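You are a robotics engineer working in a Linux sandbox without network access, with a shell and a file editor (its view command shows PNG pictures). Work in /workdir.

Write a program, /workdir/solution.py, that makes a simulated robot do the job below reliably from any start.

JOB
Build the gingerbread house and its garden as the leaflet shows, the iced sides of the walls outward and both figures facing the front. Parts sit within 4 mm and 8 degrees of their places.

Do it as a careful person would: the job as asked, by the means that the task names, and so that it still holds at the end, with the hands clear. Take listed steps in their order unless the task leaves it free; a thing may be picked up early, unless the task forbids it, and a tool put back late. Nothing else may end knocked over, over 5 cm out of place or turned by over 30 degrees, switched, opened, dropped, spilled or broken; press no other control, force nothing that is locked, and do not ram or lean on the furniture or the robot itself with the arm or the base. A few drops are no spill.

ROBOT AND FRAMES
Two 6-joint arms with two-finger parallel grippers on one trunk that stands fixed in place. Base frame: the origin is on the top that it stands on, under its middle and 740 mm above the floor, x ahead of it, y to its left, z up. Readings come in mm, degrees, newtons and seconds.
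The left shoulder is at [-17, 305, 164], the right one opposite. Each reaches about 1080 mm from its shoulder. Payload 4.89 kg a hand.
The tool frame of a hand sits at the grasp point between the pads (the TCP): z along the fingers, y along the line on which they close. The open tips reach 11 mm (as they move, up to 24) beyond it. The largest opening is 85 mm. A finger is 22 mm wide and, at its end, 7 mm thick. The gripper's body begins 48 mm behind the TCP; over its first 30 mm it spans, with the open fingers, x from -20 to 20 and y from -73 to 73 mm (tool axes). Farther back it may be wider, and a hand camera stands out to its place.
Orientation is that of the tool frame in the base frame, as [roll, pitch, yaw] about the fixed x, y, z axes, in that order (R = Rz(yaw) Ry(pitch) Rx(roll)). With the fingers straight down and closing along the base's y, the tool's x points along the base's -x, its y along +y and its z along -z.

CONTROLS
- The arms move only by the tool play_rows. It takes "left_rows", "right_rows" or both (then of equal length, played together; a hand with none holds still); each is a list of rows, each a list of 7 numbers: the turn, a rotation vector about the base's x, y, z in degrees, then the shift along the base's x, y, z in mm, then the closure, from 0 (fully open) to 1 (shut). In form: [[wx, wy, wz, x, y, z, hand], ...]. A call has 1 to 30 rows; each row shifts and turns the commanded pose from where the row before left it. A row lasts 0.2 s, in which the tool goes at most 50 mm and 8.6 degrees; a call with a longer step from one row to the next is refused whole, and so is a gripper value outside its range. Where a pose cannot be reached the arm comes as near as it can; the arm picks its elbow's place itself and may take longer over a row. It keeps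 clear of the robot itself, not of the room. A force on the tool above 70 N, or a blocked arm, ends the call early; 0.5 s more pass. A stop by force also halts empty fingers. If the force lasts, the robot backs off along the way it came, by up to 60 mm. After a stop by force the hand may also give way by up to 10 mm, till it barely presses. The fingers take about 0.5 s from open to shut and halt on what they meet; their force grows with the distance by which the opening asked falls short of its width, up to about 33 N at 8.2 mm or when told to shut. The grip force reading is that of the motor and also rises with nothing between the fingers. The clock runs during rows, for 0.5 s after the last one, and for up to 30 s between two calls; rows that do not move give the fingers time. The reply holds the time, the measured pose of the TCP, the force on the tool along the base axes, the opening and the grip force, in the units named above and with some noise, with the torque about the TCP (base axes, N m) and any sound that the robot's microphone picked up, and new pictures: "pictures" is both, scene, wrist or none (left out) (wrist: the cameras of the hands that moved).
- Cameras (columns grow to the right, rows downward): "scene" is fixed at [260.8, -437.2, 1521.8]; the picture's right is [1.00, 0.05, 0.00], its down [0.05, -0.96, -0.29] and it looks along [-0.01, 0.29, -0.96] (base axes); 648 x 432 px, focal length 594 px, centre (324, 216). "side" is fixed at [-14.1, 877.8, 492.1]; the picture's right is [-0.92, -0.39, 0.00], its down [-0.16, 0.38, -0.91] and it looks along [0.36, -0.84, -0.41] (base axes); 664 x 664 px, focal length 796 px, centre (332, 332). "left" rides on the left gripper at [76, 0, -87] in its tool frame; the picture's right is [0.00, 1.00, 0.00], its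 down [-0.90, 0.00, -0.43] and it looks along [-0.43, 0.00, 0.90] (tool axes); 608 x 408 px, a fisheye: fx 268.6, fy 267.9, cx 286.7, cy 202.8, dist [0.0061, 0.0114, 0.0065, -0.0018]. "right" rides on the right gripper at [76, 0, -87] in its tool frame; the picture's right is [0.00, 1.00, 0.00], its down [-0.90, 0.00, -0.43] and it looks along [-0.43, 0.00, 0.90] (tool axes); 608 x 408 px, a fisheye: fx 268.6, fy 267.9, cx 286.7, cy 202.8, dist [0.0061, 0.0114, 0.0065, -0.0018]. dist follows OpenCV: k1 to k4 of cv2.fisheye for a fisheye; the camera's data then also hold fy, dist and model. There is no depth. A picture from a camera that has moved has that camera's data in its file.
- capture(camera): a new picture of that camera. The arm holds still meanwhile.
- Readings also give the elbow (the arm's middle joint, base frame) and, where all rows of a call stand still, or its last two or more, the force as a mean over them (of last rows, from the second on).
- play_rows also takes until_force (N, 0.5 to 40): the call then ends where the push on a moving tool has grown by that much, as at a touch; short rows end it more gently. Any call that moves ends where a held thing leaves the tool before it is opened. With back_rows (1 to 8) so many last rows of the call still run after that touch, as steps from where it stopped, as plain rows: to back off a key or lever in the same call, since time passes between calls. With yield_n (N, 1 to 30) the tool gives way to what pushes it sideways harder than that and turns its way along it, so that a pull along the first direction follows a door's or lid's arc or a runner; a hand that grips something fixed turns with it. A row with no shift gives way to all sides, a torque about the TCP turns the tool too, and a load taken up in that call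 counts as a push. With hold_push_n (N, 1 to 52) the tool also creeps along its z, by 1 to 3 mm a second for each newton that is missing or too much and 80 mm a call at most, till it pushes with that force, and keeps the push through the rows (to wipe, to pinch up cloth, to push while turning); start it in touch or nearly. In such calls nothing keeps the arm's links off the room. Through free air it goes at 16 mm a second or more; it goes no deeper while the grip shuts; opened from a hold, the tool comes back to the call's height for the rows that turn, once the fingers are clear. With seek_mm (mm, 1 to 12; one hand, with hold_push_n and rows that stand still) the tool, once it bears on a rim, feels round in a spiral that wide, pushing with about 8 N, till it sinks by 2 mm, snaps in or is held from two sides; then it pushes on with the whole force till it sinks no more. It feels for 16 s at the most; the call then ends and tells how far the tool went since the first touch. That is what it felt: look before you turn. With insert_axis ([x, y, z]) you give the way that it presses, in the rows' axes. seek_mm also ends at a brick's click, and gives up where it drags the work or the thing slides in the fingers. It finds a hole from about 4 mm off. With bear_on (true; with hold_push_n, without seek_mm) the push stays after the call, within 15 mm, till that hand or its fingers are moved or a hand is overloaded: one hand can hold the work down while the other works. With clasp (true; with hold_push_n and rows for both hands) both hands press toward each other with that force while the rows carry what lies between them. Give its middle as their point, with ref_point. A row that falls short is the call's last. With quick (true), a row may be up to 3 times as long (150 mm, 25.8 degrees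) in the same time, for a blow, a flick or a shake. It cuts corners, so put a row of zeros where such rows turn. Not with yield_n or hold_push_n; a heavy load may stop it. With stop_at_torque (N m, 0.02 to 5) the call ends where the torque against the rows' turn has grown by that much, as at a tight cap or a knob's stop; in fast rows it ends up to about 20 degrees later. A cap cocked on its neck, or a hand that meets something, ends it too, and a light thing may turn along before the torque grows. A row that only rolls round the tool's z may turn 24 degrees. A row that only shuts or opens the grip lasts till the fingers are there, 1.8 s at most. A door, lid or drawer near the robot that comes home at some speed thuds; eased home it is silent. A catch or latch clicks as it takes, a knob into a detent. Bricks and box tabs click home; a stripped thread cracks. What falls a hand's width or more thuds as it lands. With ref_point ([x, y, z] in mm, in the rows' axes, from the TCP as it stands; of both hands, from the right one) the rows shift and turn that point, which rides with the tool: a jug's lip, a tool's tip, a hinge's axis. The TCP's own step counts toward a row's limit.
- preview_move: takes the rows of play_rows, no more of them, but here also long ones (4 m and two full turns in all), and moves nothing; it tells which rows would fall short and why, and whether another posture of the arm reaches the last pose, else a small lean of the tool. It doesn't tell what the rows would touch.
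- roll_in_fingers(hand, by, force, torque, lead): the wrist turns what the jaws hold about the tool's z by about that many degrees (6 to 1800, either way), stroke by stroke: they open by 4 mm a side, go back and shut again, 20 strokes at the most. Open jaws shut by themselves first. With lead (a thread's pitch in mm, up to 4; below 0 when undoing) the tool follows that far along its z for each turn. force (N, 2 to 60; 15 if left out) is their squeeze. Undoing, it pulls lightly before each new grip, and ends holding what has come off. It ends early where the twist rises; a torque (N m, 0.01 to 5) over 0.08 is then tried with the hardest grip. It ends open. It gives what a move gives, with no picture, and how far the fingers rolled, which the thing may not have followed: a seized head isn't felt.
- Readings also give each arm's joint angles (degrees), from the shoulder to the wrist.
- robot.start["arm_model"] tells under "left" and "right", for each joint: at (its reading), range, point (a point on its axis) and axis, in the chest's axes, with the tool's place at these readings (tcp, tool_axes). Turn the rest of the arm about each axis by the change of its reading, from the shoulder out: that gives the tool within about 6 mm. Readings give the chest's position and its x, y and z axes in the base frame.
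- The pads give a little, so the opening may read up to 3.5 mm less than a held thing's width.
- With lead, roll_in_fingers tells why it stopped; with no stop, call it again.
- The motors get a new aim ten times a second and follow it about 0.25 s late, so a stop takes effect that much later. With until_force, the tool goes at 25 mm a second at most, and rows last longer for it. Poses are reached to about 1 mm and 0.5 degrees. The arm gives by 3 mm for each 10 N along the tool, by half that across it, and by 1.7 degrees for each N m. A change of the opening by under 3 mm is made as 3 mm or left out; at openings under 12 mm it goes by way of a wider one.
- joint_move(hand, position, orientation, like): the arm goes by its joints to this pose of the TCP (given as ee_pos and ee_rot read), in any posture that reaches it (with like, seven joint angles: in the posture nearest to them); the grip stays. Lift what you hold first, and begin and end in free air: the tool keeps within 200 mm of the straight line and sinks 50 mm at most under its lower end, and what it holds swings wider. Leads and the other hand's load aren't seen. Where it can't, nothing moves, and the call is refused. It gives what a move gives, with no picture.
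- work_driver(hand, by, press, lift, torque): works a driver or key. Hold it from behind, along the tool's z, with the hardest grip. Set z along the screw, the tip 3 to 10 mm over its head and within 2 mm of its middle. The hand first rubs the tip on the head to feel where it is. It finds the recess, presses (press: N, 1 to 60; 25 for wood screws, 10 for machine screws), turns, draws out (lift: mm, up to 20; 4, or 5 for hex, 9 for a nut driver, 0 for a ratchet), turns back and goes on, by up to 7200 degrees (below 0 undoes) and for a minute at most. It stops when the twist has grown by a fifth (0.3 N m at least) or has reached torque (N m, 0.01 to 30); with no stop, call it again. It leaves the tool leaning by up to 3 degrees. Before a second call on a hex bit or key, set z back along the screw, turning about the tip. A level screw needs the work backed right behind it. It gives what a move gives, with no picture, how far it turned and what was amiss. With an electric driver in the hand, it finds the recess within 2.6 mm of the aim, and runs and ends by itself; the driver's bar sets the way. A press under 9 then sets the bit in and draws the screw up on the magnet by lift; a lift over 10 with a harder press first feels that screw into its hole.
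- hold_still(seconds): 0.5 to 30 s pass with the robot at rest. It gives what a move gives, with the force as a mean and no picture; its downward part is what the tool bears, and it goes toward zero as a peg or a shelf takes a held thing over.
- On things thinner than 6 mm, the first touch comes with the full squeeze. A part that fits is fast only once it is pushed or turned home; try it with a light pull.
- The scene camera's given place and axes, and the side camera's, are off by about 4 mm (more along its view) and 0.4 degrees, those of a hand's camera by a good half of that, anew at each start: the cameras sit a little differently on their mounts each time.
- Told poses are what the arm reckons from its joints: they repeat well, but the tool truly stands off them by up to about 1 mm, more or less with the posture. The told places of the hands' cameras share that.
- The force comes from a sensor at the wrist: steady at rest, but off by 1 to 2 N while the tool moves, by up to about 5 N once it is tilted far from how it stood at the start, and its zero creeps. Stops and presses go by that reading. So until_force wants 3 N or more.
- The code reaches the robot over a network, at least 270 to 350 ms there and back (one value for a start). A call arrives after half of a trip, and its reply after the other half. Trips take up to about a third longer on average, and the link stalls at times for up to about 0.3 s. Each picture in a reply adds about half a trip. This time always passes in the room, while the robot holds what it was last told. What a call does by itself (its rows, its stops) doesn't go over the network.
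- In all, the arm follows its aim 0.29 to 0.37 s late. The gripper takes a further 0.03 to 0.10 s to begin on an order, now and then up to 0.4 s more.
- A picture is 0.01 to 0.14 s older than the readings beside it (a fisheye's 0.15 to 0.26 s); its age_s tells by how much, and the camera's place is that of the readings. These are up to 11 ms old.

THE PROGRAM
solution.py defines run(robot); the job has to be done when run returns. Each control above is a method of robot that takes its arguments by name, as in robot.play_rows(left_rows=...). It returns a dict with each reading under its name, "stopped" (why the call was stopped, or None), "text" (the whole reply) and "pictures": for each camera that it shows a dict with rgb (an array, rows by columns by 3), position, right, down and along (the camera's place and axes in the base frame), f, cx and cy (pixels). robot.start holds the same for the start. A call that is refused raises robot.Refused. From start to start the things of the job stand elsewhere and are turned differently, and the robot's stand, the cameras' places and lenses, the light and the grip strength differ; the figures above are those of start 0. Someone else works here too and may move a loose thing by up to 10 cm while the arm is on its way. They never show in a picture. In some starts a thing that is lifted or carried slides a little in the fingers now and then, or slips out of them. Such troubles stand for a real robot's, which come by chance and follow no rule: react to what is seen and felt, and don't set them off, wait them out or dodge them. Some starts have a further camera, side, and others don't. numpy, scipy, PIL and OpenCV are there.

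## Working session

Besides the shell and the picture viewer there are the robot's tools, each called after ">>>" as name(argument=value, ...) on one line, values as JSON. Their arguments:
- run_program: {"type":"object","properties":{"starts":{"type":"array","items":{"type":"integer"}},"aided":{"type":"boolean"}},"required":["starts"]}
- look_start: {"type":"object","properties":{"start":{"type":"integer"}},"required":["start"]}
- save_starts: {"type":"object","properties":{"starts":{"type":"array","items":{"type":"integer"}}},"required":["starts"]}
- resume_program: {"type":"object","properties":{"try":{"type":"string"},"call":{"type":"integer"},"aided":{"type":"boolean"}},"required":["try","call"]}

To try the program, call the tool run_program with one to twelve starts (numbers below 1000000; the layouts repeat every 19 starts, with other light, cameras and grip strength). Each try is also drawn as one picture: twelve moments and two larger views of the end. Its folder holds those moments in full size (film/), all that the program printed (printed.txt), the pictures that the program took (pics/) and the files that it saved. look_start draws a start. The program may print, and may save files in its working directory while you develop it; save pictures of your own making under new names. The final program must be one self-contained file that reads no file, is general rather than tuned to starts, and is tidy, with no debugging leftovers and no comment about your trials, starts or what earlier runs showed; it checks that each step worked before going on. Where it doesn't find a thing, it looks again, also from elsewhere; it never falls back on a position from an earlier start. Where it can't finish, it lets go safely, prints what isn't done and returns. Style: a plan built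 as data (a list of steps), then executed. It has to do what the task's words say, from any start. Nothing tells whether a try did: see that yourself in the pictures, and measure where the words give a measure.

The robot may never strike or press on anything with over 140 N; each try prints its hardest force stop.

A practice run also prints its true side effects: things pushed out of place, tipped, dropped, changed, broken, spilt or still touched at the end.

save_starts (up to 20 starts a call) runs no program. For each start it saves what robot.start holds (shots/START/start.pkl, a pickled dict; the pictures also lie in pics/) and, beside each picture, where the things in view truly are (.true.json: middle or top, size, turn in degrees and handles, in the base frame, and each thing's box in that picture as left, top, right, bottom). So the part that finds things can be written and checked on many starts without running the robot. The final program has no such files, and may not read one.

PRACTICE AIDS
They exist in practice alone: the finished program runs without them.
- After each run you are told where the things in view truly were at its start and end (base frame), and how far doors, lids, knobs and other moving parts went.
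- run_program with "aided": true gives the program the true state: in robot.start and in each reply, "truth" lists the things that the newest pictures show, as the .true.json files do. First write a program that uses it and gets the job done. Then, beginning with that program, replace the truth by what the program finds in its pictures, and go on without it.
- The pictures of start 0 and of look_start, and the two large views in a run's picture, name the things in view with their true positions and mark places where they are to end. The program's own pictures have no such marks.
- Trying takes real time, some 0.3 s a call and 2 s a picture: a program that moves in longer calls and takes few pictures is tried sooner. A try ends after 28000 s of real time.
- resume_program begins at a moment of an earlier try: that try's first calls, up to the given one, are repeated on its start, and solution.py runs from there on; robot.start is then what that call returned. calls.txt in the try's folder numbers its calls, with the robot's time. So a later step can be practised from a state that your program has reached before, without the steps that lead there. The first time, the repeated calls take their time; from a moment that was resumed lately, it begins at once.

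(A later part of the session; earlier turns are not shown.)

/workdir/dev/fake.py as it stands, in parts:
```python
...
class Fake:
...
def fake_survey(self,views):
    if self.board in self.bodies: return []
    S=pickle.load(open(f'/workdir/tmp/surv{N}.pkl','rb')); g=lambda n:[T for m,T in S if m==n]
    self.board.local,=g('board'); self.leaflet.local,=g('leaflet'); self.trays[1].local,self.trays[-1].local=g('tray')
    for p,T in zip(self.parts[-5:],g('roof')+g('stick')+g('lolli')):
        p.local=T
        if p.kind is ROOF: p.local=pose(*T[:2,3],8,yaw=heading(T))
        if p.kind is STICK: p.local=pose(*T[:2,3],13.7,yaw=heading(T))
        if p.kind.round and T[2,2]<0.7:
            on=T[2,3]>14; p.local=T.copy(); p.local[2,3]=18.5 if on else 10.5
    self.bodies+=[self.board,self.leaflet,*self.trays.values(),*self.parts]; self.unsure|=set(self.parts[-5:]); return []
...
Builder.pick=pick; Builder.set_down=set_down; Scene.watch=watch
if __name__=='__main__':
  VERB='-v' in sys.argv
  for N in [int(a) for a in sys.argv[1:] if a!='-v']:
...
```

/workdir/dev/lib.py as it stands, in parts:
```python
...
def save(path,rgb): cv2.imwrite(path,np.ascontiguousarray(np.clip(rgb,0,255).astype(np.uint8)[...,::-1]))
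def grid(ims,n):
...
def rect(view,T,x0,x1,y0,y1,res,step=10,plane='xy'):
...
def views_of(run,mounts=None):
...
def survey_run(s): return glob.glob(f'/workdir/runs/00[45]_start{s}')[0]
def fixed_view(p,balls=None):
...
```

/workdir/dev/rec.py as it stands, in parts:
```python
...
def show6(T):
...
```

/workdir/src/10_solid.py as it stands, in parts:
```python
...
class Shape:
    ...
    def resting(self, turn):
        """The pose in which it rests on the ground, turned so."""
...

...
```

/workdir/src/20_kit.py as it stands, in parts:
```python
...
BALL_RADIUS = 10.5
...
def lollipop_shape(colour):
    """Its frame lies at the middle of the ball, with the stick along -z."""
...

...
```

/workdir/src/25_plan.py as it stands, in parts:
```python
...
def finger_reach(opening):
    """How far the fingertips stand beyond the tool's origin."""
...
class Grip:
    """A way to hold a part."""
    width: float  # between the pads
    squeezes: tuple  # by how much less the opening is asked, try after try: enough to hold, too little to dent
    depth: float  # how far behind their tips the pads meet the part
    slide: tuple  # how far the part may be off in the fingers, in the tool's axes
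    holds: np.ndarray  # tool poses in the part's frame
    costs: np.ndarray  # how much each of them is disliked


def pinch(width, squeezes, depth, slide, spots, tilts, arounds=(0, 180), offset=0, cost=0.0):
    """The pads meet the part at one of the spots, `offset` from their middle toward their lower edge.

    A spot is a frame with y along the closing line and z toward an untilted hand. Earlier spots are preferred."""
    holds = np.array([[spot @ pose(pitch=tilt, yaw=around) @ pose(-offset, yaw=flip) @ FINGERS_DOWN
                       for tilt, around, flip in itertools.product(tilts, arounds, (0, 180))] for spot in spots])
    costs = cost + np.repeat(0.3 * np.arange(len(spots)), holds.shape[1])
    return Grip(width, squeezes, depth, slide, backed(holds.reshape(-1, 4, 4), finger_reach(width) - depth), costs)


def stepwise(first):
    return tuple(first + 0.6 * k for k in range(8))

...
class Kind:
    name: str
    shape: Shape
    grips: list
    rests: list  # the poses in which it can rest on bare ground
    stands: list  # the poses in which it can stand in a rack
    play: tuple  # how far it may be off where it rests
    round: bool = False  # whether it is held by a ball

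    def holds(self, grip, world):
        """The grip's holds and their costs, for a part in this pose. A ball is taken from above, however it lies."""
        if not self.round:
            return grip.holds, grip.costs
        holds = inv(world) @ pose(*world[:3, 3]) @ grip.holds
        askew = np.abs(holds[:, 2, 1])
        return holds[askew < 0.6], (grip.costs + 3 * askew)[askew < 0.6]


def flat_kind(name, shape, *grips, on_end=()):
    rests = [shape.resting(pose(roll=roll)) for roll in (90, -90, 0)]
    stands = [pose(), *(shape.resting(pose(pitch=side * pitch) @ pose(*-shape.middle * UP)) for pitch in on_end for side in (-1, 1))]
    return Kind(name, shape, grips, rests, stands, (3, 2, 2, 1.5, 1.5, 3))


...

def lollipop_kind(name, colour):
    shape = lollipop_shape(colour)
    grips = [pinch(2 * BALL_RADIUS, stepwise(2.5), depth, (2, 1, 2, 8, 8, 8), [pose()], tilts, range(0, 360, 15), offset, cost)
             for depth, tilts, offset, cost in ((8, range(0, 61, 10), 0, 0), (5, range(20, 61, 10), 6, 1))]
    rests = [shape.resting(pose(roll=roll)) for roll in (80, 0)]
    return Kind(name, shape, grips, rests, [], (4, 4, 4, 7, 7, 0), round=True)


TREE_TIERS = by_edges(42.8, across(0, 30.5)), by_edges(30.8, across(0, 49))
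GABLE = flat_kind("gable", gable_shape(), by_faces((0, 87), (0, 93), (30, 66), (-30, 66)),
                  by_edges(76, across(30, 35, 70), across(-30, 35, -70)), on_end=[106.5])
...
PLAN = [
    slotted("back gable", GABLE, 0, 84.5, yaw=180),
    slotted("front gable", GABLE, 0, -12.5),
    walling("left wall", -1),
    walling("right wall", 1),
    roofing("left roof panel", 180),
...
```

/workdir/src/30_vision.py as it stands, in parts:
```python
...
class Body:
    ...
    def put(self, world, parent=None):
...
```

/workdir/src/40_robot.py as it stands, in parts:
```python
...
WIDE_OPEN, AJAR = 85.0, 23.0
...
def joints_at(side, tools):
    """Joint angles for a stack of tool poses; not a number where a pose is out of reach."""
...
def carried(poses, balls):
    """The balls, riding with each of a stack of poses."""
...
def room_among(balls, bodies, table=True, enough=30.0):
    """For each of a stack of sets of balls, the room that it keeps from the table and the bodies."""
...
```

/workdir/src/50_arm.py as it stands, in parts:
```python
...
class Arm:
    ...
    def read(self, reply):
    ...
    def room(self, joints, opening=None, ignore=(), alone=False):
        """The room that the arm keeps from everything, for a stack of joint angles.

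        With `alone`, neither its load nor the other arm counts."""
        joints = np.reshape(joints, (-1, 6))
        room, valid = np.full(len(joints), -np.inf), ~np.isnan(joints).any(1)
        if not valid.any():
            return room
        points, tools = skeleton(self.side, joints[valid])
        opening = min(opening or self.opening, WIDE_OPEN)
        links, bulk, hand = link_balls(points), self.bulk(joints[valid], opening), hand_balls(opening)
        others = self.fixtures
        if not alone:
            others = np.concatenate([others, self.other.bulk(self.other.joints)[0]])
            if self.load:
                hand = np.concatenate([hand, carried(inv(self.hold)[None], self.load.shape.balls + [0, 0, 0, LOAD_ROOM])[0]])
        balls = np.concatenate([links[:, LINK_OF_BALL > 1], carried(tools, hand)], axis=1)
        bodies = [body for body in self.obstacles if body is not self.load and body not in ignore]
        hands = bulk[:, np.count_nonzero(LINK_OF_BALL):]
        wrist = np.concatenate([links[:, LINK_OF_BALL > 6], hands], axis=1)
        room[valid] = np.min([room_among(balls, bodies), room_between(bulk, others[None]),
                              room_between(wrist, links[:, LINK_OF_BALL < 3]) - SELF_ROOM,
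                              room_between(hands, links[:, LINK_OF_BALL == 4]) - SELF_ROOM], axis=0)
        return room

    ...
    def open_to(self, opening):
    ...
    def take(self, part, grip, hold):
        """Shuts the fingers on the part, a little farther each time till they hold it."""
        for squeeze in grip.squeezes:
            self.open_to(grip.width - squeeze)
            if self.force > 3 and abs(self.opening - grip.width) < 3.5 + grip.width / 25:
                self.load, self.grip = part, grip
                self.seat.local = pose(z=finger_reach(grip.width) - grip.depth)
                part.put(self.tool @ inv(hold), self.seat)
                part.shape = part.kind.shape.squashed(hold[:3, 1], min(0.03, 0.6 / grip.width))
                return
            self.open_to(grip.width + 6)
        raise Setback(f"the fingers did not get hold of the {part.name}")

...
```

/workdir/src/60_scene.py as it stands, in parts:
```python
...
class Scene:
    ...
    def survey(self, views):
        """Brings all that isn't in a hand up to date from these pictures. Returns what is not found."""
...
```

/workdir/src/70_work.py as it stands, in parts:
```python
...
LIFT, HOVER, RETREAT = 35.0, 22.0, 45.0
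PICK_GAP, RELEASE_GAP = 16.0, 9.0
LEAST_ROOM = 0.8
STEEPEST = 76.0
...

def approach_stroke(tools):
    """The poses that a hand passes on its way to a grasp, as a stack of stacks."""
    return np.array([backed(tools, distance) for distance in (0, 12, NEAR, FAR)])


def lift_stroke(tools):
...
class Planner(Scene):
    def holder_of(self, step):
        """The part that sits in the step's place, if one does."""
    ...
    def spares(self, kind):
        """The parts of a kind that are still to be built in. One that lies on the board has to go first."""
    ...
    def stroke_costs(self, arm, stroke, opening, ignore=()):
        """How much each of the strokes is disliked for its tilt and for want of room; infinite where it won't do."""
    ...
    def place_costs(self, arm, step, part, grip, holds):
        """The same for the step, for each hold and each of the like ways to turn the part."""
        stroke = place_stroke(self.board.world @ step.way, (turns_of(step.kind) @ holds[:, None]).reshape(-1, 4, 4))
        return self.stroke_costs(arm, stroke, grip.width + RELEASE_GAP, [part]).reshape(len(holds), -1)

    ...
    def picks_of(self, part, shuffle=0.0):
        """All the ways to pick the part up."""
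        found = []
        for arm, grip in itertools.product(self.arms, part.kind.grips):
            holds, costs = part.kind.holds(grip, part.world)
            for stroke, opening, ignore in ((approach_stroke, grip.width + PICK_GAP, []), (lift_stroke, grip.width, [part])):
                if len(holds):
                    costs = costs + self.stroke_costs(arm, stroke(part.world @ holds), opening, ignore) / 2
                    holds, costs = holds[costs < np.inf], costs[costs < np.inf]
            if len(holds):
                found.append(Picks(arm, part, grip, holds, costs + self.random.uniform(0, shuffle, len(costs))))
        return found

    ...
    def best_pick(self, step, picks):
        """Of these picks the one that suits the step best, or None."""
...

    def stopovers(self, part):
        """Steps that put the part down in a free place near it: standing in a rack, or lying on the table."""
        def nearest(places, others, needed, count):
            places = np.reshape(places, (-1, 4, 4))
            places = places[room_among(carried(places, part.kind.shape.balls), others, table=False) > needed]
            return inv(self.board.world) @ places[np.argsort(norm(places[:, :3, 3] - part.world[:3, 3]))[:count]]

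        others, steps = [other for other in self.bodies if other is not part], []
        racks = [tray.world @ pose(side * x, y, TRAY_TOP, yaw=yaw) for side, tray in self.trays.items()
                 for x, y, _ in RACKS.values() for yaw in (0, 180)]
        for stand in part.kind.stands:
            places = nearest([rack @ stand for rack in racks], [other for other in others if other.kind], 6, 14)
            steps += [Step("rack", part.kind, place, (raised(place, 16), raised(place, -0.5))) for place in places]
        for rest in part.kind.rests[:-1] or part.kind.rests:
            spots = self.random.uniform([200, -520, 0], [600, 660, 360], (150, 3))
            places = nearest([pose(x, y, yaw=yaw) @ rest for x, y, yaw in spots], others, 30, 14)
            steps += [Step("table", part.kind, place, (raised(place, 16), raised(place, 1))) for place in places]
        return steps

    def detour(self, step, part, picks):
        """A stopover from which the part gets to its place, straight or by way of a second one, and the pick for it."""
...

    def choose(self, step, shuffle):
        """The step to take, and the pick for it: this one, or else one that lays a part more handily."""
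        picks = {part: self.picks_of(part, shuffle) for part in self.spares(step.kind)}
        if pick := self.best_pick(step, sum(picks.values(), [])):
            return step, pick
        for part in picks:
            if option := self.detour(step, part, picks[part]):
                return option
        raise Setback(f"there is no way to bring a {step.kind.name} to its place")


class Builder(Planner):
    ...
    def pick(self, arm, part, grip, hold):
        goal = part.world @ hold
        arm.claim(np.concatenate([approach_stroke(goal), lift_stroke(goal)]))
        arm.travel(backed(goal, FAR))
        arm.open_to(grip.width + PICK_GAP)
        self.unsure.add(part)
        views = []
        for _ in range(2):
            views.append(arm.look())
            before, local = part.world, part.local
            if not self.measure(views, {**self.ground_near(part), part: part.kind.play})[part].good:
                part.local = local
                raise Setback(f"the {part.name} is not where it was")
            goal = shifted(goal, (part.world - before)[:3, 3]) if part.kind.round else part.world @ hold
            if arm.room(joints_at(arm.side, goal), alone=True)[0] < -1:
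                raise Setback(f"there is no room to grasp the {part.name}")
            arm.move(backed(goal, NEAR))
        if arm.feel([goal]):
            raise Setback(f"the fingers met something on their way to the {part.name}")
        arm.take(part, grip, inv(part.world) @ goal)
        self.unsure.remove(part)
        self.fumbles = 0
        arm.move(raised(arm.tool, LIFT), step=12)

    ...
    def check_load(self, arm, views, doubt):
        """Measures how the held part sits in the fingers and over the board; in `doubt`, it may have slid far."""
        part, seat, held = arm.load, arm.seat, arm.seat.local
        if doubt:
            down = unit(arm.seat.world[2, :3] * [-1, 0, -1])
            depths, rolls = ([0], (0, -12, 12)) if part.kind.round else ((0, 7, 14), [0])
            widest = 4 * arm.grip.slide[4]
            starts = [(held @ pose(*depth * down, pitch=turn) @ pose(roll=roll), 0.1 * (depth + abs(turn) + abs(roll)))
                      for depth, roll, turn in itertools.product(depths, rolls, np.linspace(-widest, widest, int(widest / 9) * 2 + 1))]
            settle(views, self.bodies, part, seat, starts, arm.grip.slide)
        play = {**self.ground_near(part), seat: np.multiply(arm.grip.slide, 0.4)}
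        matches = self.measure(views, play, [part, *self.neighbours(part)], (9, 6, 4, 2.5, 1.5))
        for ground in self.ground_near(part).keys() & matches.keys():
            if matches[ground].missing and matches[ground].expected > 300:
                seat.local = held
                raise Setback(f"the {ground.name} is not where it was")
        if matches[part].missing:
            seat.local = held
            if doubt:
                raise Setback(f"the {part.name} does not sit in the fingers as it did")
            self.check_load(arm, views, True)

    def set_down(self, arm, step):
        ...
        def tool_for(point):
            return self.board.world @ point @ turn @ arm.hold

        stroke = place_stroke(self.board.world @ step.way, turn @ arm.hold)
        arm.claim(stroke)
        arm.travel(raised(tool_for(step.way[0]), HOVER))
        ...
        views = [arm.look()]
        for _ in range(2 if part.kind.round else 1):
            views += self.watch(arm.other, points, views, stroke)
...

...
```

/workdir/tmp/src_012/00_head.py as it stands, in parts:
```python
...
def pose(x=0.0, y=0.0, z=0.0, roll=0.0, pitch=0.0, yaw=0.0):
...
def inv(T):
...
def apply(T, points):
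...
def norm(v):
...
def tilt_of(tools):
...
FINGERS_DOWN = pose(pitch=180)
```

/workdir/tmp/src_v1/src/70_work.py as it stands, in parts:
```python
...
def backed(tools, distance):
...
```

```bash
s=s.replace("def pick(self,arm,part,goal):\n    F.B=self; F.carry=F.high=0; OUT.append(f'{part.name[:4]}:{arm.name[0].upper()}{tilt_of(goal):.0f}'); _pick(self,arm,part,goal)",
"def pick(self,arm,part,grip,hold):\n    F.B=self; F.carry=F.high=0; g=part.kind.grips.index(grip); OUT.append(f'{part.name[:4]}{\"/\"+str(g) if g else \"\"}:{arm.name[0].upper()}{tilt_of(part.world@hold):.0f}'); _pick(self,arm,part,grip,hold)")
s=s.replace("View.depth_of=","def settle(*a): pass\nView.depth_of=")
s=s.replace("self.bodies+=[self.board,self.leaflet,*self.trays.values(),*self.parts]; return []","self.bodies+=[self.board,self.leaflet,*self.trays.values(),*self.parts]; self.unsure|=set(self.parts[-5:]); return []")
open('/workdir/dev/fake.py','w').write(s)
s=open('/workdir/dev/rec.py').read()
s=s.replace("lambda self, arm, part, goal: LOG('  pick', arm.name, part.name, show6(part.world), 'tool in part', show6(inv(part.world) @ goal))","lambda self, arm, part, grip, hold: LOG('  pick', arm.name, part.name, show6(part.world), 'grip', part.kind.grips.index(grip), 'tilt %.0f' % tilt_of(part.world @ hold), 'tool in part', show6(hold))")
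s=s.replace("_wrap(Arm, 'grip', lambda self, r, b, cpu, opening: opening < 22 and LOG(","_wrap(Arm, 'open_to', lambda self, r, b, cpu, opening: self.force > 0.5 and LOG(")
s=s.replace("twist_of(arm.load.local @ inv(b)).round(1)","twist_of(inv(b) @ arm.seat.local).round(1)").replace("lambda self, arm, *a: arm.load.local)","lambda self, arm, *a: arm.seat.local)")
s=s.replace("""{twist_of(inv(b[x]) @ x.local).round(1) if x in b else ""}' for x in r)""","""{twist_of(inv(b[x]) @ x.local).round(1) if x in b else ""}' for x in r if r[x].expected > 8)""")
s=s.replace("b.parent.name if b.parent else None)","b.parent.name.replace('seat', 'hand') if b.parent else None)")
s=s.replace("_init = Setback.__init__","""_wrap(Scene, 'inspect', lambda self, r, b, cpu, part: LOG('  inspected', part.name, show6(b), '->', show6(part.world), f'cpu {cpu:.0f}'), lambda self, part: part.world)
_wrap(Planner, 'choose', lambda self, r, b, cpu, *a, **k: LOG('  chose', r[0].name, show6(self.board.world @ r[0].place), 'cost %.1f' % r[1].cost, f'cpu {cpu:.0f}'))
_wrap(Builder, 'let_go', None, lambda self, arm: LOG('  let go'))
_init = Setback.__init__""")
open('/workdir/dev/rec.py','w').write(s)
E
export OMP_NUM_THREADS=1; dev/build.sh dev/rec.py; (timeout 550 python3 dev/fake.py 0 1 & timeout 550 python3 dev/fake.py 2 3; wait) 2>&1 | cut -c1-600
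```

```text
1981 solution.py
orange lollipop: there is no way to bring a orange lollipop to its place
orange lollipop: there is no way to bring a orange lollipop to its place
orange lollipop: there is no way to bring a orange lollipop to its place
orange lollipop: there is no way to bring a orange lollipop to its place
orange lollipop: there is no way to bring a orange lollipop to its place
orange lollipop: there is no way to bring a orange lollipop to its place
orange lollipop: there is no way to bring a orange lollipop to its place
orange lollipop: there is no way to bring a orange lollipop to its place
orange lollipop: there is no way to bring a orange lollipop to its place
orange lollipop: there is no way to bring a orange lollipop to its place
orange lollipop: there is no way to bring a orange lollipop to its place
orange lollipop: there is no way to bring a orange lollipop to its place
Not done: orange lollipop, purple lollipop, left fence, right fence
0 sim 1078s cpu 30 gabl:L0>0 gabl:R0>0 wall:L0>0 wall:R0>0 roof:R0>40 roof:R0>40 cand:R0>0 fork:L0>0 fork:R0>0 poin:L0>0[694,296] poin:R0>0 ging:L12>12[727,237] snow:R12>12
purple lollipop: there is no way to bring a purple lollipop to its place
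purple lollipop: there is no way to bring a purple lollipop to its place
purple lollipop: there is no way to bring a purple lollipop to its place
purple lollipop: there is no way to bring a purple lollipop to its place
purple lollipop: there is no way to bring a purple lollipop to its place
purple lollipop: there is no way to bring a purple lollipop to its place
purple lollipop: there is no way to bring a purple lollipop to its place
purple lollipop: there is no way to bring a purple lollipop to its place
purple lollipop: there is no way to bring a purple lollipop to its place
purple lollipop: there is no way to bring a purple lollipop to its place
purple lollipop: there is no way to bring a purple lollipop to its place
purple lollipop: there is no way to bring a purple lollipop to its place
Not done: purple lollipop, left fence, right fence
2 sim 1150s cpu 39 gabl:L0>0 gabl:R0>0 wall:L0>0 wall:R0>0 roof:L0>40 roof/1:L24>18[564,263] cand:R0>0 fork:L0>0 fork:R0>0 poin:L0>0 poin:R0>0 ging:L12>12 snow:R12>12 oran:L10>11
orange lollipop: there is no way to bring a orange lollipop to its place
orange lollipop: there is no way to bring a orange lollipop to its place
orange lollipop: there is no way to bring a orange lollipop to its place
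orange lollipop: there is no way to bring a orange lollipop to its place
orange lollipop: there is no way to bring a orange lollipop to its place
orange lollipop: there is no way to bring a orange lollipop to its place
orange lollipop: there is no way to bring a orange lollipop to its place
orange lollipop: there is no way to bring a orange lollipop to its place
orange lollipop: there is no way to bring a orange lollipop to its place
orange lollipop: there is no way to bring a orange lollipop to its place
orange lollipop: there is no way to bring a orange lollipop to its place
orange lollipop: there is no way to bring a orange lollipop to its place
Not done: orange lollipop, purple lollipop, left fence, right fence
1 sim 1106s cpu 29 gabl:L0>0 gabl:L0>0 wall:L0>0 wall:L0>0 roof:L0>40 roof/2:L36>10[535,271] cand:L0>0 fork:L0>0 fork:R0>0 poin:L0>0 poin:R0>0 ging:L12>12 snow:R12>12
The house and its garden are built.
3 sim 918s cpu 40 gabl:L0>0 gabl:L0>0 wall:L0>0 wall:L0>0 roof:L0>40 roof/1:L24>16[557,261] cand:L0>0 fork:L0>0 fork:R0>0 poin:L0>0 poin:R0>0 ging:L12>12 snow:R12>12 oran/1:L30>56 purp/1:R20>64 fenc:R0>0[703,202] fenc:L36>36[917,298]
```

```bash
cd /workdir; export OMP_NUM_THREADS=1; cat > dev/why.py <<'E'
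__name__='x'; exec(open('/workdir/dev/fake.py').read())
def world(n,upto):
    global N,F,OUT,VERB
    N=n; F=Fake(N); OUT=[]; VERB=False; B=Builder(F); B.survey([]); F.B=B
    for st in PLAN[:upto]:
        p=min(B.spares(st.kind),key=lambda p:norm(p.world[:3,3]-(B.board.world@st.place)[:3,3])); p.put(B.board.world@st.place,B.board)
    return B
if len(sys.argv)>2 and sys.argv[0].endswith('why.py'):
  for n,k in zip(sys.argv[1::2],sys.argv[2::2]):
    B=world(int(n),int(k)); st=PLAN[int(k)]
    for part in B.spares(st.kind):
        print(n,st.name,show6(part.world),'place',show6(B.board.world@st.place))
        for arm,grip in itertools.product(B.arms,part.kind.grips):
            holds,costs=part.kind.holds(grip,part.world); T=part.world@holds
            j=joints_at(arm.side,approach_stroke(T)).reshape(4,-1,6); ok=~np.isnan(j).any((0,2))
            r=arm.room(j[0],grip.width+PICK_GAP,alone=True)
            a=B.stroke_costs(arm,approach_stroke(T),grip.width+PICK_GAP)<np.inf; l=B.stroke_costs(arm,lift_stroke(T),grip.width,[part])<np.inf
            pc=B.place_costs(arm,st,part,grip,holds[a&l][:60]).min(1)<np.inf if (a&l).any() else []
            print('  ',arm.name,part.kind.grips.index(grip),'n',len(holds),'ik',ok.sum(),'best room',r[ok].max().round(1) if ok.any() else None,'approach',a.sum(),'lift',l.sum(),'both',(a&l).sum(),'goal tilts',np.percentile(tilt_of(B.board.world@st.place@holds[a&l]),[0,50]).round() if (a&l).any() else '','place',np.sum(pc))
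E
python3 dev/why.py 0 13 1 13 2 14
```

```text
0 orange lollipop [267.36 432.85  10.5   84.95   0.69 162.23] place [158.75  39.12  59.5   -0.    -0.    -5.08]
   left 0 n 140 ik 28 best room -3.6 approach 0 lift 0 both 0 goal tilts  place 0.0
   left 1 n 100 ik 29 best room -2.0 approach 0 lift 0 both 0 goal tilts  place 0.0
   right 0 n 140 ik 62 best room -3.6 approach 0 lift 0 both 0 goal tilts  place 0.0
   right 1 n 100 ik 38 best room -2.0 approach 0 lift 0 both 0 goal tilts  place 0.0
1 orange lollipop [162.63 522.51  18.5   82.87   0.44  26.97] place [208.87 254.77  59.5    0.     0.   -89.47]
   left 0 n 140 ik 14 best room -1.5 approach 0 lift 0 both 0 goal tilts  place 0.0
   left 1 n 100 ik 17 best room 1.8 approach 1 lift 3 both 1 goal tilts [141. 141.] place 0
   right 0 n 140 ik 46 best room -2.9 approach 0 lift 0 both 0 goal tilts  place 0.0
   right 1 n 100 ik 43 best room 1.2 approach 2 lift 0 both 0 goal tilts  place 0.0
2 purple lollipop [ 133.13 -310.04   10.5    80.98   -0.85 -125.54] place [221.42  -9.46  59.5    0.    -0.   -89.95]
   left 0 n 140 ik 108 best room -0.6 approach 0 lift 0 both 0 goal tilts  place 0.0
   left 1 n 100 ik 72 best room 5.0 approach 6 lift 6 both 5 goal tilts [105. 113.] place 0
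   right 0 n 140 ik 12 best room -3.6 approach 0 lift 0 both 0 goal tilts  place 0.0
   right 1 n 100 ik 12 best room -1.3 approach 0 lift 1 both 0 goal tilts  place 0.0
```

```bash
cd /workdir; export OMP_NUM_THREADS=1; sed -i 's/for x, y, yaw in spots\], others, 30, 14)/for x, y, yaw in spots], others, 28, 14)/' src/70_work.py
python3 - <<'E'
s=open('/workdir/dev/fake.py').read()
s=s.replace("on=T[2,3]>14;","on=any((np.abs(apply(inv(t.world),T[:3,3])[:2])<[112,107]).all() for t in self.trays.values());")
s=s.replace("if __name__=='__main__':","TRIES=3\nif __name__=='__main__':")
open('/workdir/dev/fake.py','w').write(s)
E
(timeout 570 python3 dev/fake.py 0 1 4 5 6 7 8 9 10 & timeout 570 python3 dev/fake.py 2 11 12 13 14 15 16 17 18; wait) 2>&1 | grep -v "^The house" | sed 's/gabl:[LR]0>0 //g; s/wall:[LR]0>0 //g; s/fork:[LR]0>0 //g; s/poin:[LR]0>0 //g' | cut -c1-400
```

```text
0 sim 894s cpu 36 roof:R0>40 roof:R0>40 cand:R0>0 poin:L0>0[694,296] ging:L12>12[727,237] snow:R12>12 oran/1:L50>35[773,271] purp/1:R60>38 fenc:R24>24 fenc:R12>12
2 sim 980s cpu 66 roof:L0>40 roof/1:L24>18[564,263] cand:R0>0 ging:L12>12 snow:R12>12 oran:L10>11 purp/1:L30>30* purp/1:R40>40 fenc:L0>0 fenc:L60>60[1325,337]
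1 sim 1032s cpu 59 roof:L0>40 roof/2:L36>10[535,271] cand:L0>0 ging:L12>12 snow:R12>12 oran/1:L60>63* oran/1:L40>40 purp/1:L30>59 fenc:R0>0 fenc/2:L36>36* fenc:L0>0[1089,405]
11 sim 883s cpu 59 roof:R0>40 roof:R0>40 cand:R0>0 ging:L12>12 snow:R12>12 oran:L10>12 purp/1:L20>67 fenc:R0>0 fenc:R24>24
12 sim 909s cpu 38 roof:L0>40 roof:R0>40 cand:R0>0 ging:L12>12 snow:R12>12 oran/1:L20>73[674,338] purp/1:R40>44 fenc:L12>12 fenc:R0>0
4 sim 902s cpu 79 roof:R0>40 roof/1:L12>30[743,345] cand:R0>0 poin:L0>0[741,260] ging:L12>12 snow:R12>12 (NOVIEW) (NOVIEW) oran/1:R40>50 purp/1:R40>41[1025,309] fenc:R0>0 fenc/2:L36>36* fenc:L12>12[842,295]
orange lollipop: there is no way to bring a orange lollipop to its place
orange lollipop: there is no way to bring a orange lollipop to its place
orange lollipop: there is no way to bring a orange lollipop to its place
Not done: orange lollipop, purple lollipop, left fence, right fence
13 sim 751s cpu 31 roof:L0>40 roof:R0>40 cand:R0>0 ging:L12>12 snow:R12>12
purple lollipop: there is no way to bring a purple lollipop to its place
purple lollipop: there is no way to bring a purple lollipop to its place
purple lollipop: there is no way to bring a purple lollipop to its place
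Not done: purple lollipop, left fence, right fence
5 sim 813s cpu 34 roof:L0>40 roof:R0>40 cand:R0>0 ging:L12>12 snow:R12>12 oran/1:L50>33
14 sim 893s cpu 54 roof:L0>40 roof/1:L24>16 cand:L0>0 ging:L12>12 snow:R12>12 oran:L10>12 purp:R0>1 fenc:R0>0 fenc/2:L24>24[838,191]
6 sim 882s cpu 75 roof:R0>40 roof:R0>40 cand:R0>0 ging:L12>12 snow:R12>12 oran:L10>12 purp/1:L20 (NOVIEW) (NOVIEW)>62 fenc:L0>0 fenc/2:R12>12
15 sim 933s cpu 42 roof:R0>40 roof:R0>40 cand:R0>0 ging:L12>12 snow:R12>12 oran/1:L60>23[743,229] purp/1:R50>41 fenc:R0>0 fenc/2:L24>24[813,192]
orange lollipop: there is no way to bring a orange lollipop to its place
orange lollipop: there is no way to bring a orange lollipop to its place
orange lollipop: there is no way to bring a orange lollipop to its place
Not done: orange lollipop, purple lollipop, left fence, right fence
7 sim 755s cpu 31 roof:R0>40 roof:R0>40 cand:R0>0 ging:L12>12 snow:R12>12
purple lollipop: there is no way to bring a purple lollipop to its place
purple lollipop: there is no way to bring a purple lollipop to its place
purple lollipop: there is no way to bring a purple lollipop to its place
Not done: purple lollipop, left fence, right fence
16 sim 805s cpu 39 roof:R0>40 roof:R0>40 cand:R0>0 ging:L12>12 snow:R12>12 oran:L0>0
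purple lollipop: there is no way to bring a purple lollipop to its place
purple lollipop: there is no way to bring a purple lollipop to its place
purple lollipop: there is no way to bring a purple lollipop to its place
Not done: purple lollipop, left fence, right fence
8 sim 821s cpu 29 roof:L0>40 roof/2:L36>10[459,263] cand:L0>0 fork:L0>0[813,312] poin:L0>0[698,295] ging:L12>12 snow:R12>12 oran/1:L50>35[787,292]
17 sim 895s cpu 46 roof:L0>40 roof/1:L12>28 cand:L0>0 ging:L12>12 snow:R12>12 oran/1:L60>24 purp:R0>3 fenc:L24>24 fenc:R0>0
9 sim 974s cpu 40 roof:L0>40 roof/2:L36>10[536,270] cand:L0>0 ging:L12>12 snow:R12>12 oran/1:L50>32 purp/1:R30>60 fenc:R0>0 fenc/2:L36>36* fenc:L0>0[1364,451]
18 sim 920s cpu 43 roof:R0>40 roof:R0>40 cand:R0>0 ging:L12>12 snow:R12>12 oran/1:L50>36 purp/1:L20>67 fenc:L12>12 fenc:R0>0
purple lollipop: there is no way to bring a purple lollipop to its place
purple lollipop: there is no way to bring a purple lollipop to its place
purple lollipop: there is no way to bring a purple lollipop to its place
Not done: purple lollipop, left fence, right fence
10 sim 844s cpu 44 roof:R0>40 roof:R0>40 cand:R0>0 ging:L12>12 snow:R12>12 oran/1:L30 (NOVIEW) (NOVIEW)>34* oran/1:L40>40[719,220]
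```

```bash
cd /workdir; export OMP_NUM_THREADS=1; python3 dev/why.py 13 13 7 13 5 14 16 14 8 14 10 14; cat > dev/lolli.py <<'E'
__name__='x'; exec(open('/workdir/dev/why.py').read())
ims=[]
for n,k in ((13,13),(7,13),(5,14),(16,14),(8,14),(10,14)):
    B=world(n,0); part=B.spares(PLAN[k].kind)[0]
    V,A,log=views_of(survey_run(n)) if False else (None,None,None)
    st=pickle.load(open(f'/workdir/shots/{n}/start.pkl','rb')); best=None
    for cam,p in st['pictures'].items():
        if cam=='scene':
            v=fixed_view(p); ims.append(rect(v,pose(*part.world[:2,3],10),-90,90,-90,90,0.6,30))
save('/workdir/tmp/a.png',grid(ims,3))
E
python3 dev/lolli.py
```

```text
13 orange lollipop [270.59 472.74  18.5   87.63  -1.4  -51.99] place [261.84 206.6   59.5    0.     0.   -89.8 ]
   left 0 n 112 ik 25 best room 1.8 approach 2 lift 0 both 0 goal tilts  place 0.0
   left 1 n 80 ik 21 best room 0.8 approach 0 lift 1 both 0 goal tilts  place 0.0
   right 0 n 112 ik 41 best room -1.0 approach 0 lift 0 both 0 goal tilts  place 0.0
   right 1 n 80 ik 34 best room -3.6 approach 0 lift 0 both 0 goal tilts  place 0.0
7 orange lollipop [204.85 465.67  18.5   81.66  -0.93   5.32] place [268.2  201.73  59.5    0.     0.   -88.94]
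   left 0 n 140 ik 15 best room -6.5 approach 0 lift 0 both 0 goal tilts  place 0.0
   left 1 n 100 ik 15 best room -2.4 approach 0 lift 1 both 0 goal tilts  place 0.0
   right 0 n 140 ik 45 best room -4.5 approach 0 lift 0 both 0 goal tilts  place 0.0
   right 1 n 100 ik 37 best room -1.4 approach 0 lift 0 both 0 goal tilts  place 0.0
5 purple lollipop [ 269.84 -273.3    18.5    83.52   -0.09 -156.63] place [268.74  -9.7   59.5   -0.    -0.   -89.92]
   left 0 n 140 ik 75 best room -1.5 approach 0 lift 0 both 0 goal tilts  place 0.0
   left 1 n 100 ik 46 best room -1.9 approach 0 lift 0 both 0 goal tilts  place 0.0
   right 0 n 140 ik 63 best room -1.5 approach 0 lift 0 both 0 goal tilts  place 0.0
   right 1 n 100 ik 58 best room -1.5 approach 0 lift 1 both 0 goal tilts  place 0.0
16 purple lollipop [ 197.14 -253.17   10.5    82.63    1.66 -117.55] place [257.81 -14.    59.5   -0.     0.   -86.41]
   left 0 n 140 ik 110 best room -2.8 approach 0 lift 0 both 0 goal tilts  place 0.0
   left 1 n 100 ik 74 best room -1.3 approach 0 lift 0 both 0 goal tilts  place 0.0
   right 0 n 140 ik 30 best room -3.6 approach 0 lift 0 both 0 goal tilts  place 0.0
   right 1 n 100 ik 30 best room -2.0 approach 0 lift 0 both 0 goal tilts  place 0.0
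8 purple lollipop [ 222.15 -213.82   18.5    80.61    0.13 -155.26] place [348.35 143.37  59.5   -0.     0.    10.27]
   left 0 n 140 ik 87 best room -3.5 approach 0 lift 0 both 0 goal tilts  place 0.0
   left 1 n 100 ik 57 best room -3.1 approach 0 lift 0 both 0 goal tilts  place 0.0
   right 0 n 140 ik 74 best room -3.1 approach 0 lift 0 both 0 goal tilts  place 0.0
   right 1 n 100 ik 64 best room -1.5 approach 0 lift 0 both 0 goal tilts  place 0.0
10 purple lollipop [ 325.26 -260.47   18.5    80.62   -1.55  170.58] place [259.25 -17.74  59.5   -0.    -0.   -89.99]
   left 0 n 140 ik 101 best room -2.2 approach 0 lift 0 both 0 goal tilts  place 0.0
   left 1 n 100 ik 64 best room -0.6 approach 0 lift 3 both 0 goal tilts  place 0.0
   right 0 n 140 ik 97 best room -3.6 approach 0 lift 0 both 0 goal tilts  place 0.0
   right 1 n 100 ik 63 best room -0.6 approach 0 lift 1 both 0 goal tilts  place 0.0
```

View /workdir/tmp/a.png

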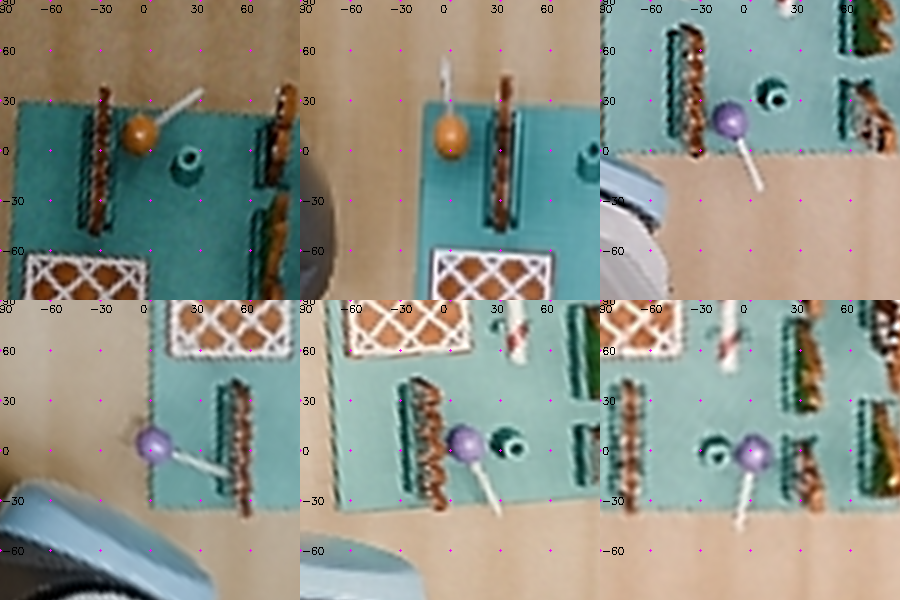

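```bash
cd /workdir; export OMP_NUM_THREADS=1; cat > dev/ed.py <<'E'
def sub(path, old, new, count=1):
    s=open('/workdir/'+path).read(); assert s.count(old)>=1,(path,old)
    if count==1: assert s.count(old)==1,(path,old,s.count(old))
    open('/workdir/'+path,'w').write(s.replace(old,new))
def between(path, a, b, new):
    s=open('/workdir/'+path).read(); i=s.index(a); j=s.index(b,i) if b else len(s); open('/workdir/'+path,'w').write(s[:i]+new+s[j:])
E
python3 - <<'E'
exec(open('/workdir/dev/ed.py').read())
p='src/70_work.py'
sub(p,'PICK_GAP, RELEASE_GAP = 16.0, 9.0\n','')
sub(p,'grip.width + PICK_GAP','grip.opening',2); sub(p,'grip.width + RELEASE_GAP','grip.opening',2)
sub(p,'holds, costs = part.kind.holds(grip, part.world)','holds, costs = grip.holds_for(part.world)')
sub(p,'if part.kind.round else part.world @ hold','if grip.ball else part.world @ hold')
sub(p,'range(2 if part.kind.round else 1)','range(2 if arm.grip.ball else 1)')
sub(p,'if part.kind.round else ((0, 7, 14), [0])','if arm.grip.ball else ((0, 7, 14), [0])')
sub('src/50_arm.py','self.open_to(grip.width + 6)','self.open_to(grip.opening)')
sub('src/50_arm.py','''        opening = min(opening or self.opening, WIDE_OPEN)
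''','''        opening = opening or self.opening
''')
p='src/25_plan.py'
sub(p,'''    costs: np.ndarray  # how much each of them is disliked
''','''    costs: np.ndarray  # how much each of them is disliked
    ball: bool = False  # whether it is for a ball, which is taken from above, however its stick points

    @property
    def opening(self):
        return self.width + 9

    def holds_for(self, world):
        """The holds and their costs for a part in this pose."""
        if not self.ball:
            return self.holds, self.costs
        holds = inv(world) @ pose(*world[:3, 3]) @ self.holds
        askew = np.abs(holds[:, 2, 1])
        return holds[askew < 0.6], (self.costs + 3 * askew)[askew < 0.6]
''')
sub(p,'offset=0, cost=0.0):','offset=0, cost=0.0, ball=False):')
sub(p,'''    return Grip(width, squeezes, depth, slide, backed(holds.reshape(-1, 4, 4), finger_reach(width) - depth), costs)''',
'''    return Grip(width, squeezes, depth, slide, backed(holds.reshape(-1, 4, 4), finger_reach(width) - depth), costs, ball)''')
between(p,'    round: bool = False','def flat_kind','\n\n')
between(p,'def lollipop_kind','TREE_TIERS','''def lollipop_kind(name, colour):
    shape, around = lollipop_shape(colour), range(0, 360, 15)
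    grips = [pinch(2 * BALL_RADIUS, stepwise(2.5), depth, (2, 1, 2, 8, 8, 8), [pose()], tilts, around, offset, cost, ball=True)
             for depth, tilts, offset, cost in ((7.5, range(0, 61, 10), 0, 0), (5, range(20, 61, 10), 6, 1), (3.5, range(0, 51, 10), 5, 2))]
    spots = [pose(z=z, pitch=90, yaw=yaw) for z in (-24, -30) for yaw in around]
    grips.append(pinch(4.6, stepwise(1), 3, (4, 0.7, 2, 2, 8, 2), spots, (-10, 0, 10), [0], cost=1))
    return Kind(name, shape, grips, [shape.resting(pose(roll=roll)) for roll in (80, 0)], [], (4, 4, 4, 7, 7, 0))


''')
sub('dev/why.py','part.kind.holds(grip,part.world)','grip.holds_for(part.world)'); sub('dev/why.py','grip.width+PICK_GAP','grip.opening',2)
sub('dev/fake.py','if p.kind.round and','if p.kind.grips[0].ball and')
E
python3 dev/why.py 13 13 7 13 5 14 16 14 8 14 10 14 | grep -v "approach 0"
```

```text
13 orange lollipop [270.59 472.74  18.5   87.63  -1.4  -51.99] place [261.84 206.6   59.5    0.     0.   -89.8 ]
   left 2 n 96 ik 22 best room 1.5 approach 1 lift 2 both 1 goal tilts [133. 133.] place 0
   left 3 n 288 ik 206 best room 4.2 approach 12 lift 24 both 12 goal tilts [ 90. 100.] place 0
   right 3 n 288 ik 36 best room 1.9 approach 4 lift 12 both 4 goal tilts [80. 80.] place 0
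7 orange lollipop [204.85 465.67  18.5   81.66  -0.93   5.32] place [268.2  201.73  59.5    0.     0.   -88.94]
5 purple lollipop [ 269.84 -273.3    18.5    83.52   -0.09 -156.63] place [268.74  -9.7   59.5   -0.    -0.   -89.92]
   left 3 n 288 ik 76 best room 4.0 approach 15 lift 24 both 15 goal tilts [80. 90.] place 0
   right 3 n 288 ik 136 best room 3.6 approach 12 lift 24 both 12 goal tilts [80. 95.] place 0
16 purple lollipop [ 197.14 -253.17   10.5    82.63    1.66 -117.55] place [257.81 -14.    59.5   -0.     0.   -86.41]
8 purple lollipop [ 222.15 -213.82   18.5    80.61    0.13 -155.26] place [348.35 143.37  59.5   -0.     0.    10.27]
   left 3 n 288 ik 110 best room 2.2 approach 1 lift 6 both 1 goal tilts [80. 80.] place 0
10 purple lollipop [ 325.26 -260.47   18.5    80.62   -1.55  170.58] place [259.25 -17.74  59.5   -0.    -0.   -89.99]
   left 1 n 100 ik 64 best room 1.2 approach 3 lift 3 both 0 goal tilts  place 0.0
   left 2 n 120 ik 92 best room 1.0 approach 2 lift 6 both 2 goal tilts [105. 105.] place 0
   left 3 n 288 ik 78 best room 2.3 approach 8 lift 12 both 8 goal tilts [80. 85.] place 0
   right 1 n 100 ik 63 best room 0.8 approach 1 lift 1 both 0 goal tilts  place 0.0
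   right 3 n 288 ik 136 best room 2.3 approach 8 lift 10 both 8 goal tilts [80. 85.] place 0
```

```bash
cd /workdir; export OMP_NUM_THREADS=1; python3 - <<'E'
exec(open('/workdir/dev/ed.py').read())
p='src/25_plan.py'
sub(p,'''    spots = [pose(z=z, pitch=90, yaw=yaw) for z in (-24, -30) for yaw in around]
    grips.append(pinch(4.6, stepwise(1), 3, (4, 0.7, 2, 2, 8, 2), spots, (-10, 0, 10), [0], cost=1))
''','''    grips += [pinch(4.6, stepwise(1), 3, (4, 0.7, 2, 2, 8, 2), [pose(z=z, pitch=90)], tilts, [0], offset, cost, spun=around)
              for z, tilts, offset, cost in ((-25, (-10, 0, 10), 0, 2), (-20, (20, 30, 40, 50), 8, 3))]
''')
sub(p,'offset=0, cost=0.0, ball=False):','offset=0, cost=0.0, spun=(0,), ball=False):')
between(p,'    """The pads meet the part at one of the spots','    costs = cost +','''    """The pads meet the part at one of the spots, `offset` from their middle toward their lower edge.

    A spot is a frame with y along the closing line and z toward an untilted hand. Earlier spots are preferred.
    The hand is tilted about the closing line, turned around the spot's z, and spun about the part's z."""
    holds = np.array([[pose(yaw=spin) @ spot @ pose(pitch=tilt, yaw=around) @ pose(-offset, yaw=flip) @ FINGERS_DOWN
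                       for spin, around, tilt, flip in itertools.product(spun, arounds, tilts, (0, 180))] for spot in spots])
''')
sub('dev/fake.py','<[112,107]','<[116,111]')
E
python3 dev/why.py 7 13 16 14 8 14 | grep -v "approach 0";  (timeout 570 python3 dev/fake.py 13 7 5 & timeout 570 python3 dev/fake.py 16 8 10; wait) 2>&1 | grep -v "^The house" | sed 's/gabl:[LR]0>0 //g; s/wall:[LR]0>0 //g; s/fork:[LR]0>0 //g; s/poin:[LR]0>0 //g' | cut -c1-400
```

```text
7 orange lollipop [204.85 465.67  18.5   81.66  -0.93   5.32] place [268.2  201.73  59.5    0.     0.   -88.94]
   left 4 n 192 ik 131 best room 1.6 approach 2 lift 5 both 1 goal tilts [140. 140.] place 0
16 purple lollipop [ 197.14 -253.17   18.5    82.63    1.66 -117.55] place [257.81 -14.    59.5   -0.     0.   -86.41]
   left 0 n 140 ik 110 best room 3.4 approach 42 lift 42 both 42 goal tilts [57. 83.] place 11
   left 1 n 100 ik 74 best room 4.5 approach 43 lift 54 both 43 goal tilts [44. 65.] place 23
   left 2 n 120 ik 98 best room 4.6 approach 77 lift 90 both 77 goal tilts [44. 83.] place 28
   left 3 n 144 ik 40 best room 2.1 approach 6 lift 12 both 6 goal tilts [80. 80.] place 0
   right 1 n 100 ik 32 best room 4.5 approach 11 lift 13 both 11 goal tilts [ 36. 100.] place 5
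   right 2 n 120 ik 25 best room 4.6 approach 11 lift 15 both 11 goal tilts [36. 58.] place 6
   right 3 n 144 ik 65 best room 0.9 approach 2 lift 5 both 2 goal tilts [80. 80.] place 0
8 purple lollipop [ 222.15 -213.82   18.5    80.61    0.13 -155.26] place [348.35 143.37  59.5   -0.     0.    10.27]
13 sim 945s cpu 54 roof:L0>40 roof/1:L12>29 cand:R0>0 ging:L12>12 snow:R12>12 oran/3:L14>10* oran/1:L40>40 purp/1:R60>33 fenc:L0>0 fenc:R12>12[743,220]
16 sim 920s cpu 54 roof:R0>40 roof:R0>40 cand:R0>0 ging:L12>12 snow:R12>12 oran:L0>0 purp/1:L30>53 fenc:L0>0 fenc:R12>12[1311,567]
purple lollipop: there is no way to bring a purple lollipop to its place
purple lollipop: there is no way to bring a purple lollipop to its place
purple lollipop: there is no way to bring a purple lollipop to its place
Not done: purple lollipop, left fence, right fence
8 sim 814s cpu 30 roof:L0>40 roof/2:L36>10[459,263] cand:L0>0 fork:L0>0[813,312] poin:L0>0[698,295] ging:L12>12 snow:R12>12 oran/1:L50>35[924,282]
7 sim 974s cpu 77 roof:R0>40 roof:R0>40 cand:R0>0 ging:L12>12 snow:R12>12 oran/4:L60>60* oran/1:L40>40[739,218] purp/3:R2>0* purp/1:R30>50 fenc:R0>0 fenc:R12>12
10 sim 992s cpu 73 roof:R0>40 roof:R0>40 cand:R0>0 ging:L12>12 snow:R12>12 oran/1:L30>34*[637,267] oran/1:L40>40 purp/3:R2>0* purp/1:R40>40 fenc:R0>0 fenc:R0>0
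5 sim 951s cpu 64 roof:L0>40 roof:R0>40 cand:R0>0 ging:L12>12 snow:R12>12 oran/1:L40>43 purp/3:L4>0* purp/1:R40>40 fenc:L0>0 fenc:R12>12[864,236]
```

```bash
cd /workdir; export OMP_NUM_THREADS=1; python3 - <<'E'
exec(open('/workdir/dev/ed.py').read())
p='src/25_plan.py'
between(p,'    grips += [pinch(4.6','    return Kind(name, shape, grips, [shape.resting(pose(roll=roll))','''    grips += [pinch(4.6, stepwise(1), depth, (4, 0.7, 2, 2, 8, 2), [pose(z=z, pitch=90) for z in zs], tilts, [0], offset, cost, around)
              for depth, zs, tilts, offset, cost in ((2.5, (-25, -30, -35, -40), (-10, 0, 10), 0, 2), (3, (-20, -28), range(20, 51, 10), 8, 3))]
''')
p='src/70_work.py'
sub(p,'''    def stopovers(self, part):
        """Steps that put the part down in a free place near it: standing in a rack, or lying on the table."""
        def nearest(places, others, needed, count):
            places = np.reshape(places, (-1, 4, 4))
            places = places[room_among(carried(places, part.kind.shape.balls), others, table=False) > needed]
            return inv(self.board.world) @ places[np.argsort(norm(places[:, :3, 3] - part.world[:3, 3]))[:count]]
''','''    def stopovers(self, part, least=0.0):
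        """Steps that put the part down in a free place at least so far off: standing in a rack, or lying on the table."""
        def nearest(places, others, needed):
            places = np.array([place for place in places if norm(place[:3, 3] - part.world[:3, 3]) >= least])
            places = places[room_among(carried(places, part.kind.shape.balls), others, table=False) > needed]
            return inv(self.board.world) @ places[np.argsort(norm(places[:, :3, 3] - part.world[:3, 3]))[:14]]
''')
sub(p,'if other.kind], 6, 14)','if other.kind], 6)'); sub(p,'others, 28, 14)','others, 28)')
sub(p,'''    def choose(self, step, shuffle):
        """The step to take, and the pick for it: this one, or else one that lays a part more handily."""
''','''    def clearing(self, part):
        """A stopover for a loose part that keeps the fingers from this one, and the pick for it."""
        built = [self.holder_of(step) for step in PLAN]
        loose = [other for other in self.bodies if other.kind and other is not part and other not in built]
        balls = carried(part.world[None], part.shape.balls)
        for room, other in sorted(((room_among(balls, [other], False, 90)[0], other) for other in loose), key=lambda o: o[0]):
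            picks = self.picks_of(other) if room < 90 else []
            for stopover in self.stopovers(other, 150) if picks else ():
                if stopover.name == "rack" and (pick := self.best_pick(stopover, picks)):
                    return stopover, pick
        return None

    def choose(self, step, shuffle):
        """The step to take, and the pick for it: this one, or else one that makes a part handier."""
''')
sub(p,'''            if option := self.detour(step, part, picks[part]):''','''            if option := self.detour(step, part, picks[part]) or self.clearing(part):''')
E
(timeout 570 python3 dev/fake.py 8 7 & timeout 570 python3 dev/fake.py 4 6; wait) 2>&1 | grep -v "^The house" | sed 's/gabl:[LR]0>0 //g; s/wall:[LR]0>0 //g; s/fork:[LR]0>0 //g; s/poin:[LR]0>0 //g' | cut -c1-400
```

```text
8 sim 953s cpu 59 roof:L0>40 roof/2:L36>10[459,263] cand:L0>0 fork:L0>0[813,312] poin:L0>0[698,295] ging:L12>12 snow:R12>12 oran/1:L50>35[924,282] purp/3:L1>0* purp/1:R50>30[758,221] fenc:R0>0 fenc/2:L36>36
4 sim 935s cpu 92 roof:R0>40 roof/1:L12>30[561,260] cand:R0>0 poin:L0>0[738,272] ging:L12>12 snow:R12>12 (NOVIEW) (NOVIEW) (NOVIEW) oran/1:R40>50 (NOVIEW) purp/1:R40>41[1052,396] fenc:R0>0 fenc/2:L36>36* fenc:L12>12
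7 sim 966s cpu 84 roof:R0>40 roof:R0>40 cand:R0>0 ging:L12>12 snow:R12>12 oran/4:L58>60* oran/1:L30>50 purp/3:R2>0* purp/1:R40>40 fenc:R0>0 fenc:R12>12
6 sim 879s cpu 73 roof:R0>40 roof:R0>40 cand:R0>0 ging:L12>12 snow:R12>12 oran:L10>12 purp/1:L20 (NOVIEW) (NOVIEW)>62 fenc:L0>0 fenc/2:R12>12
```

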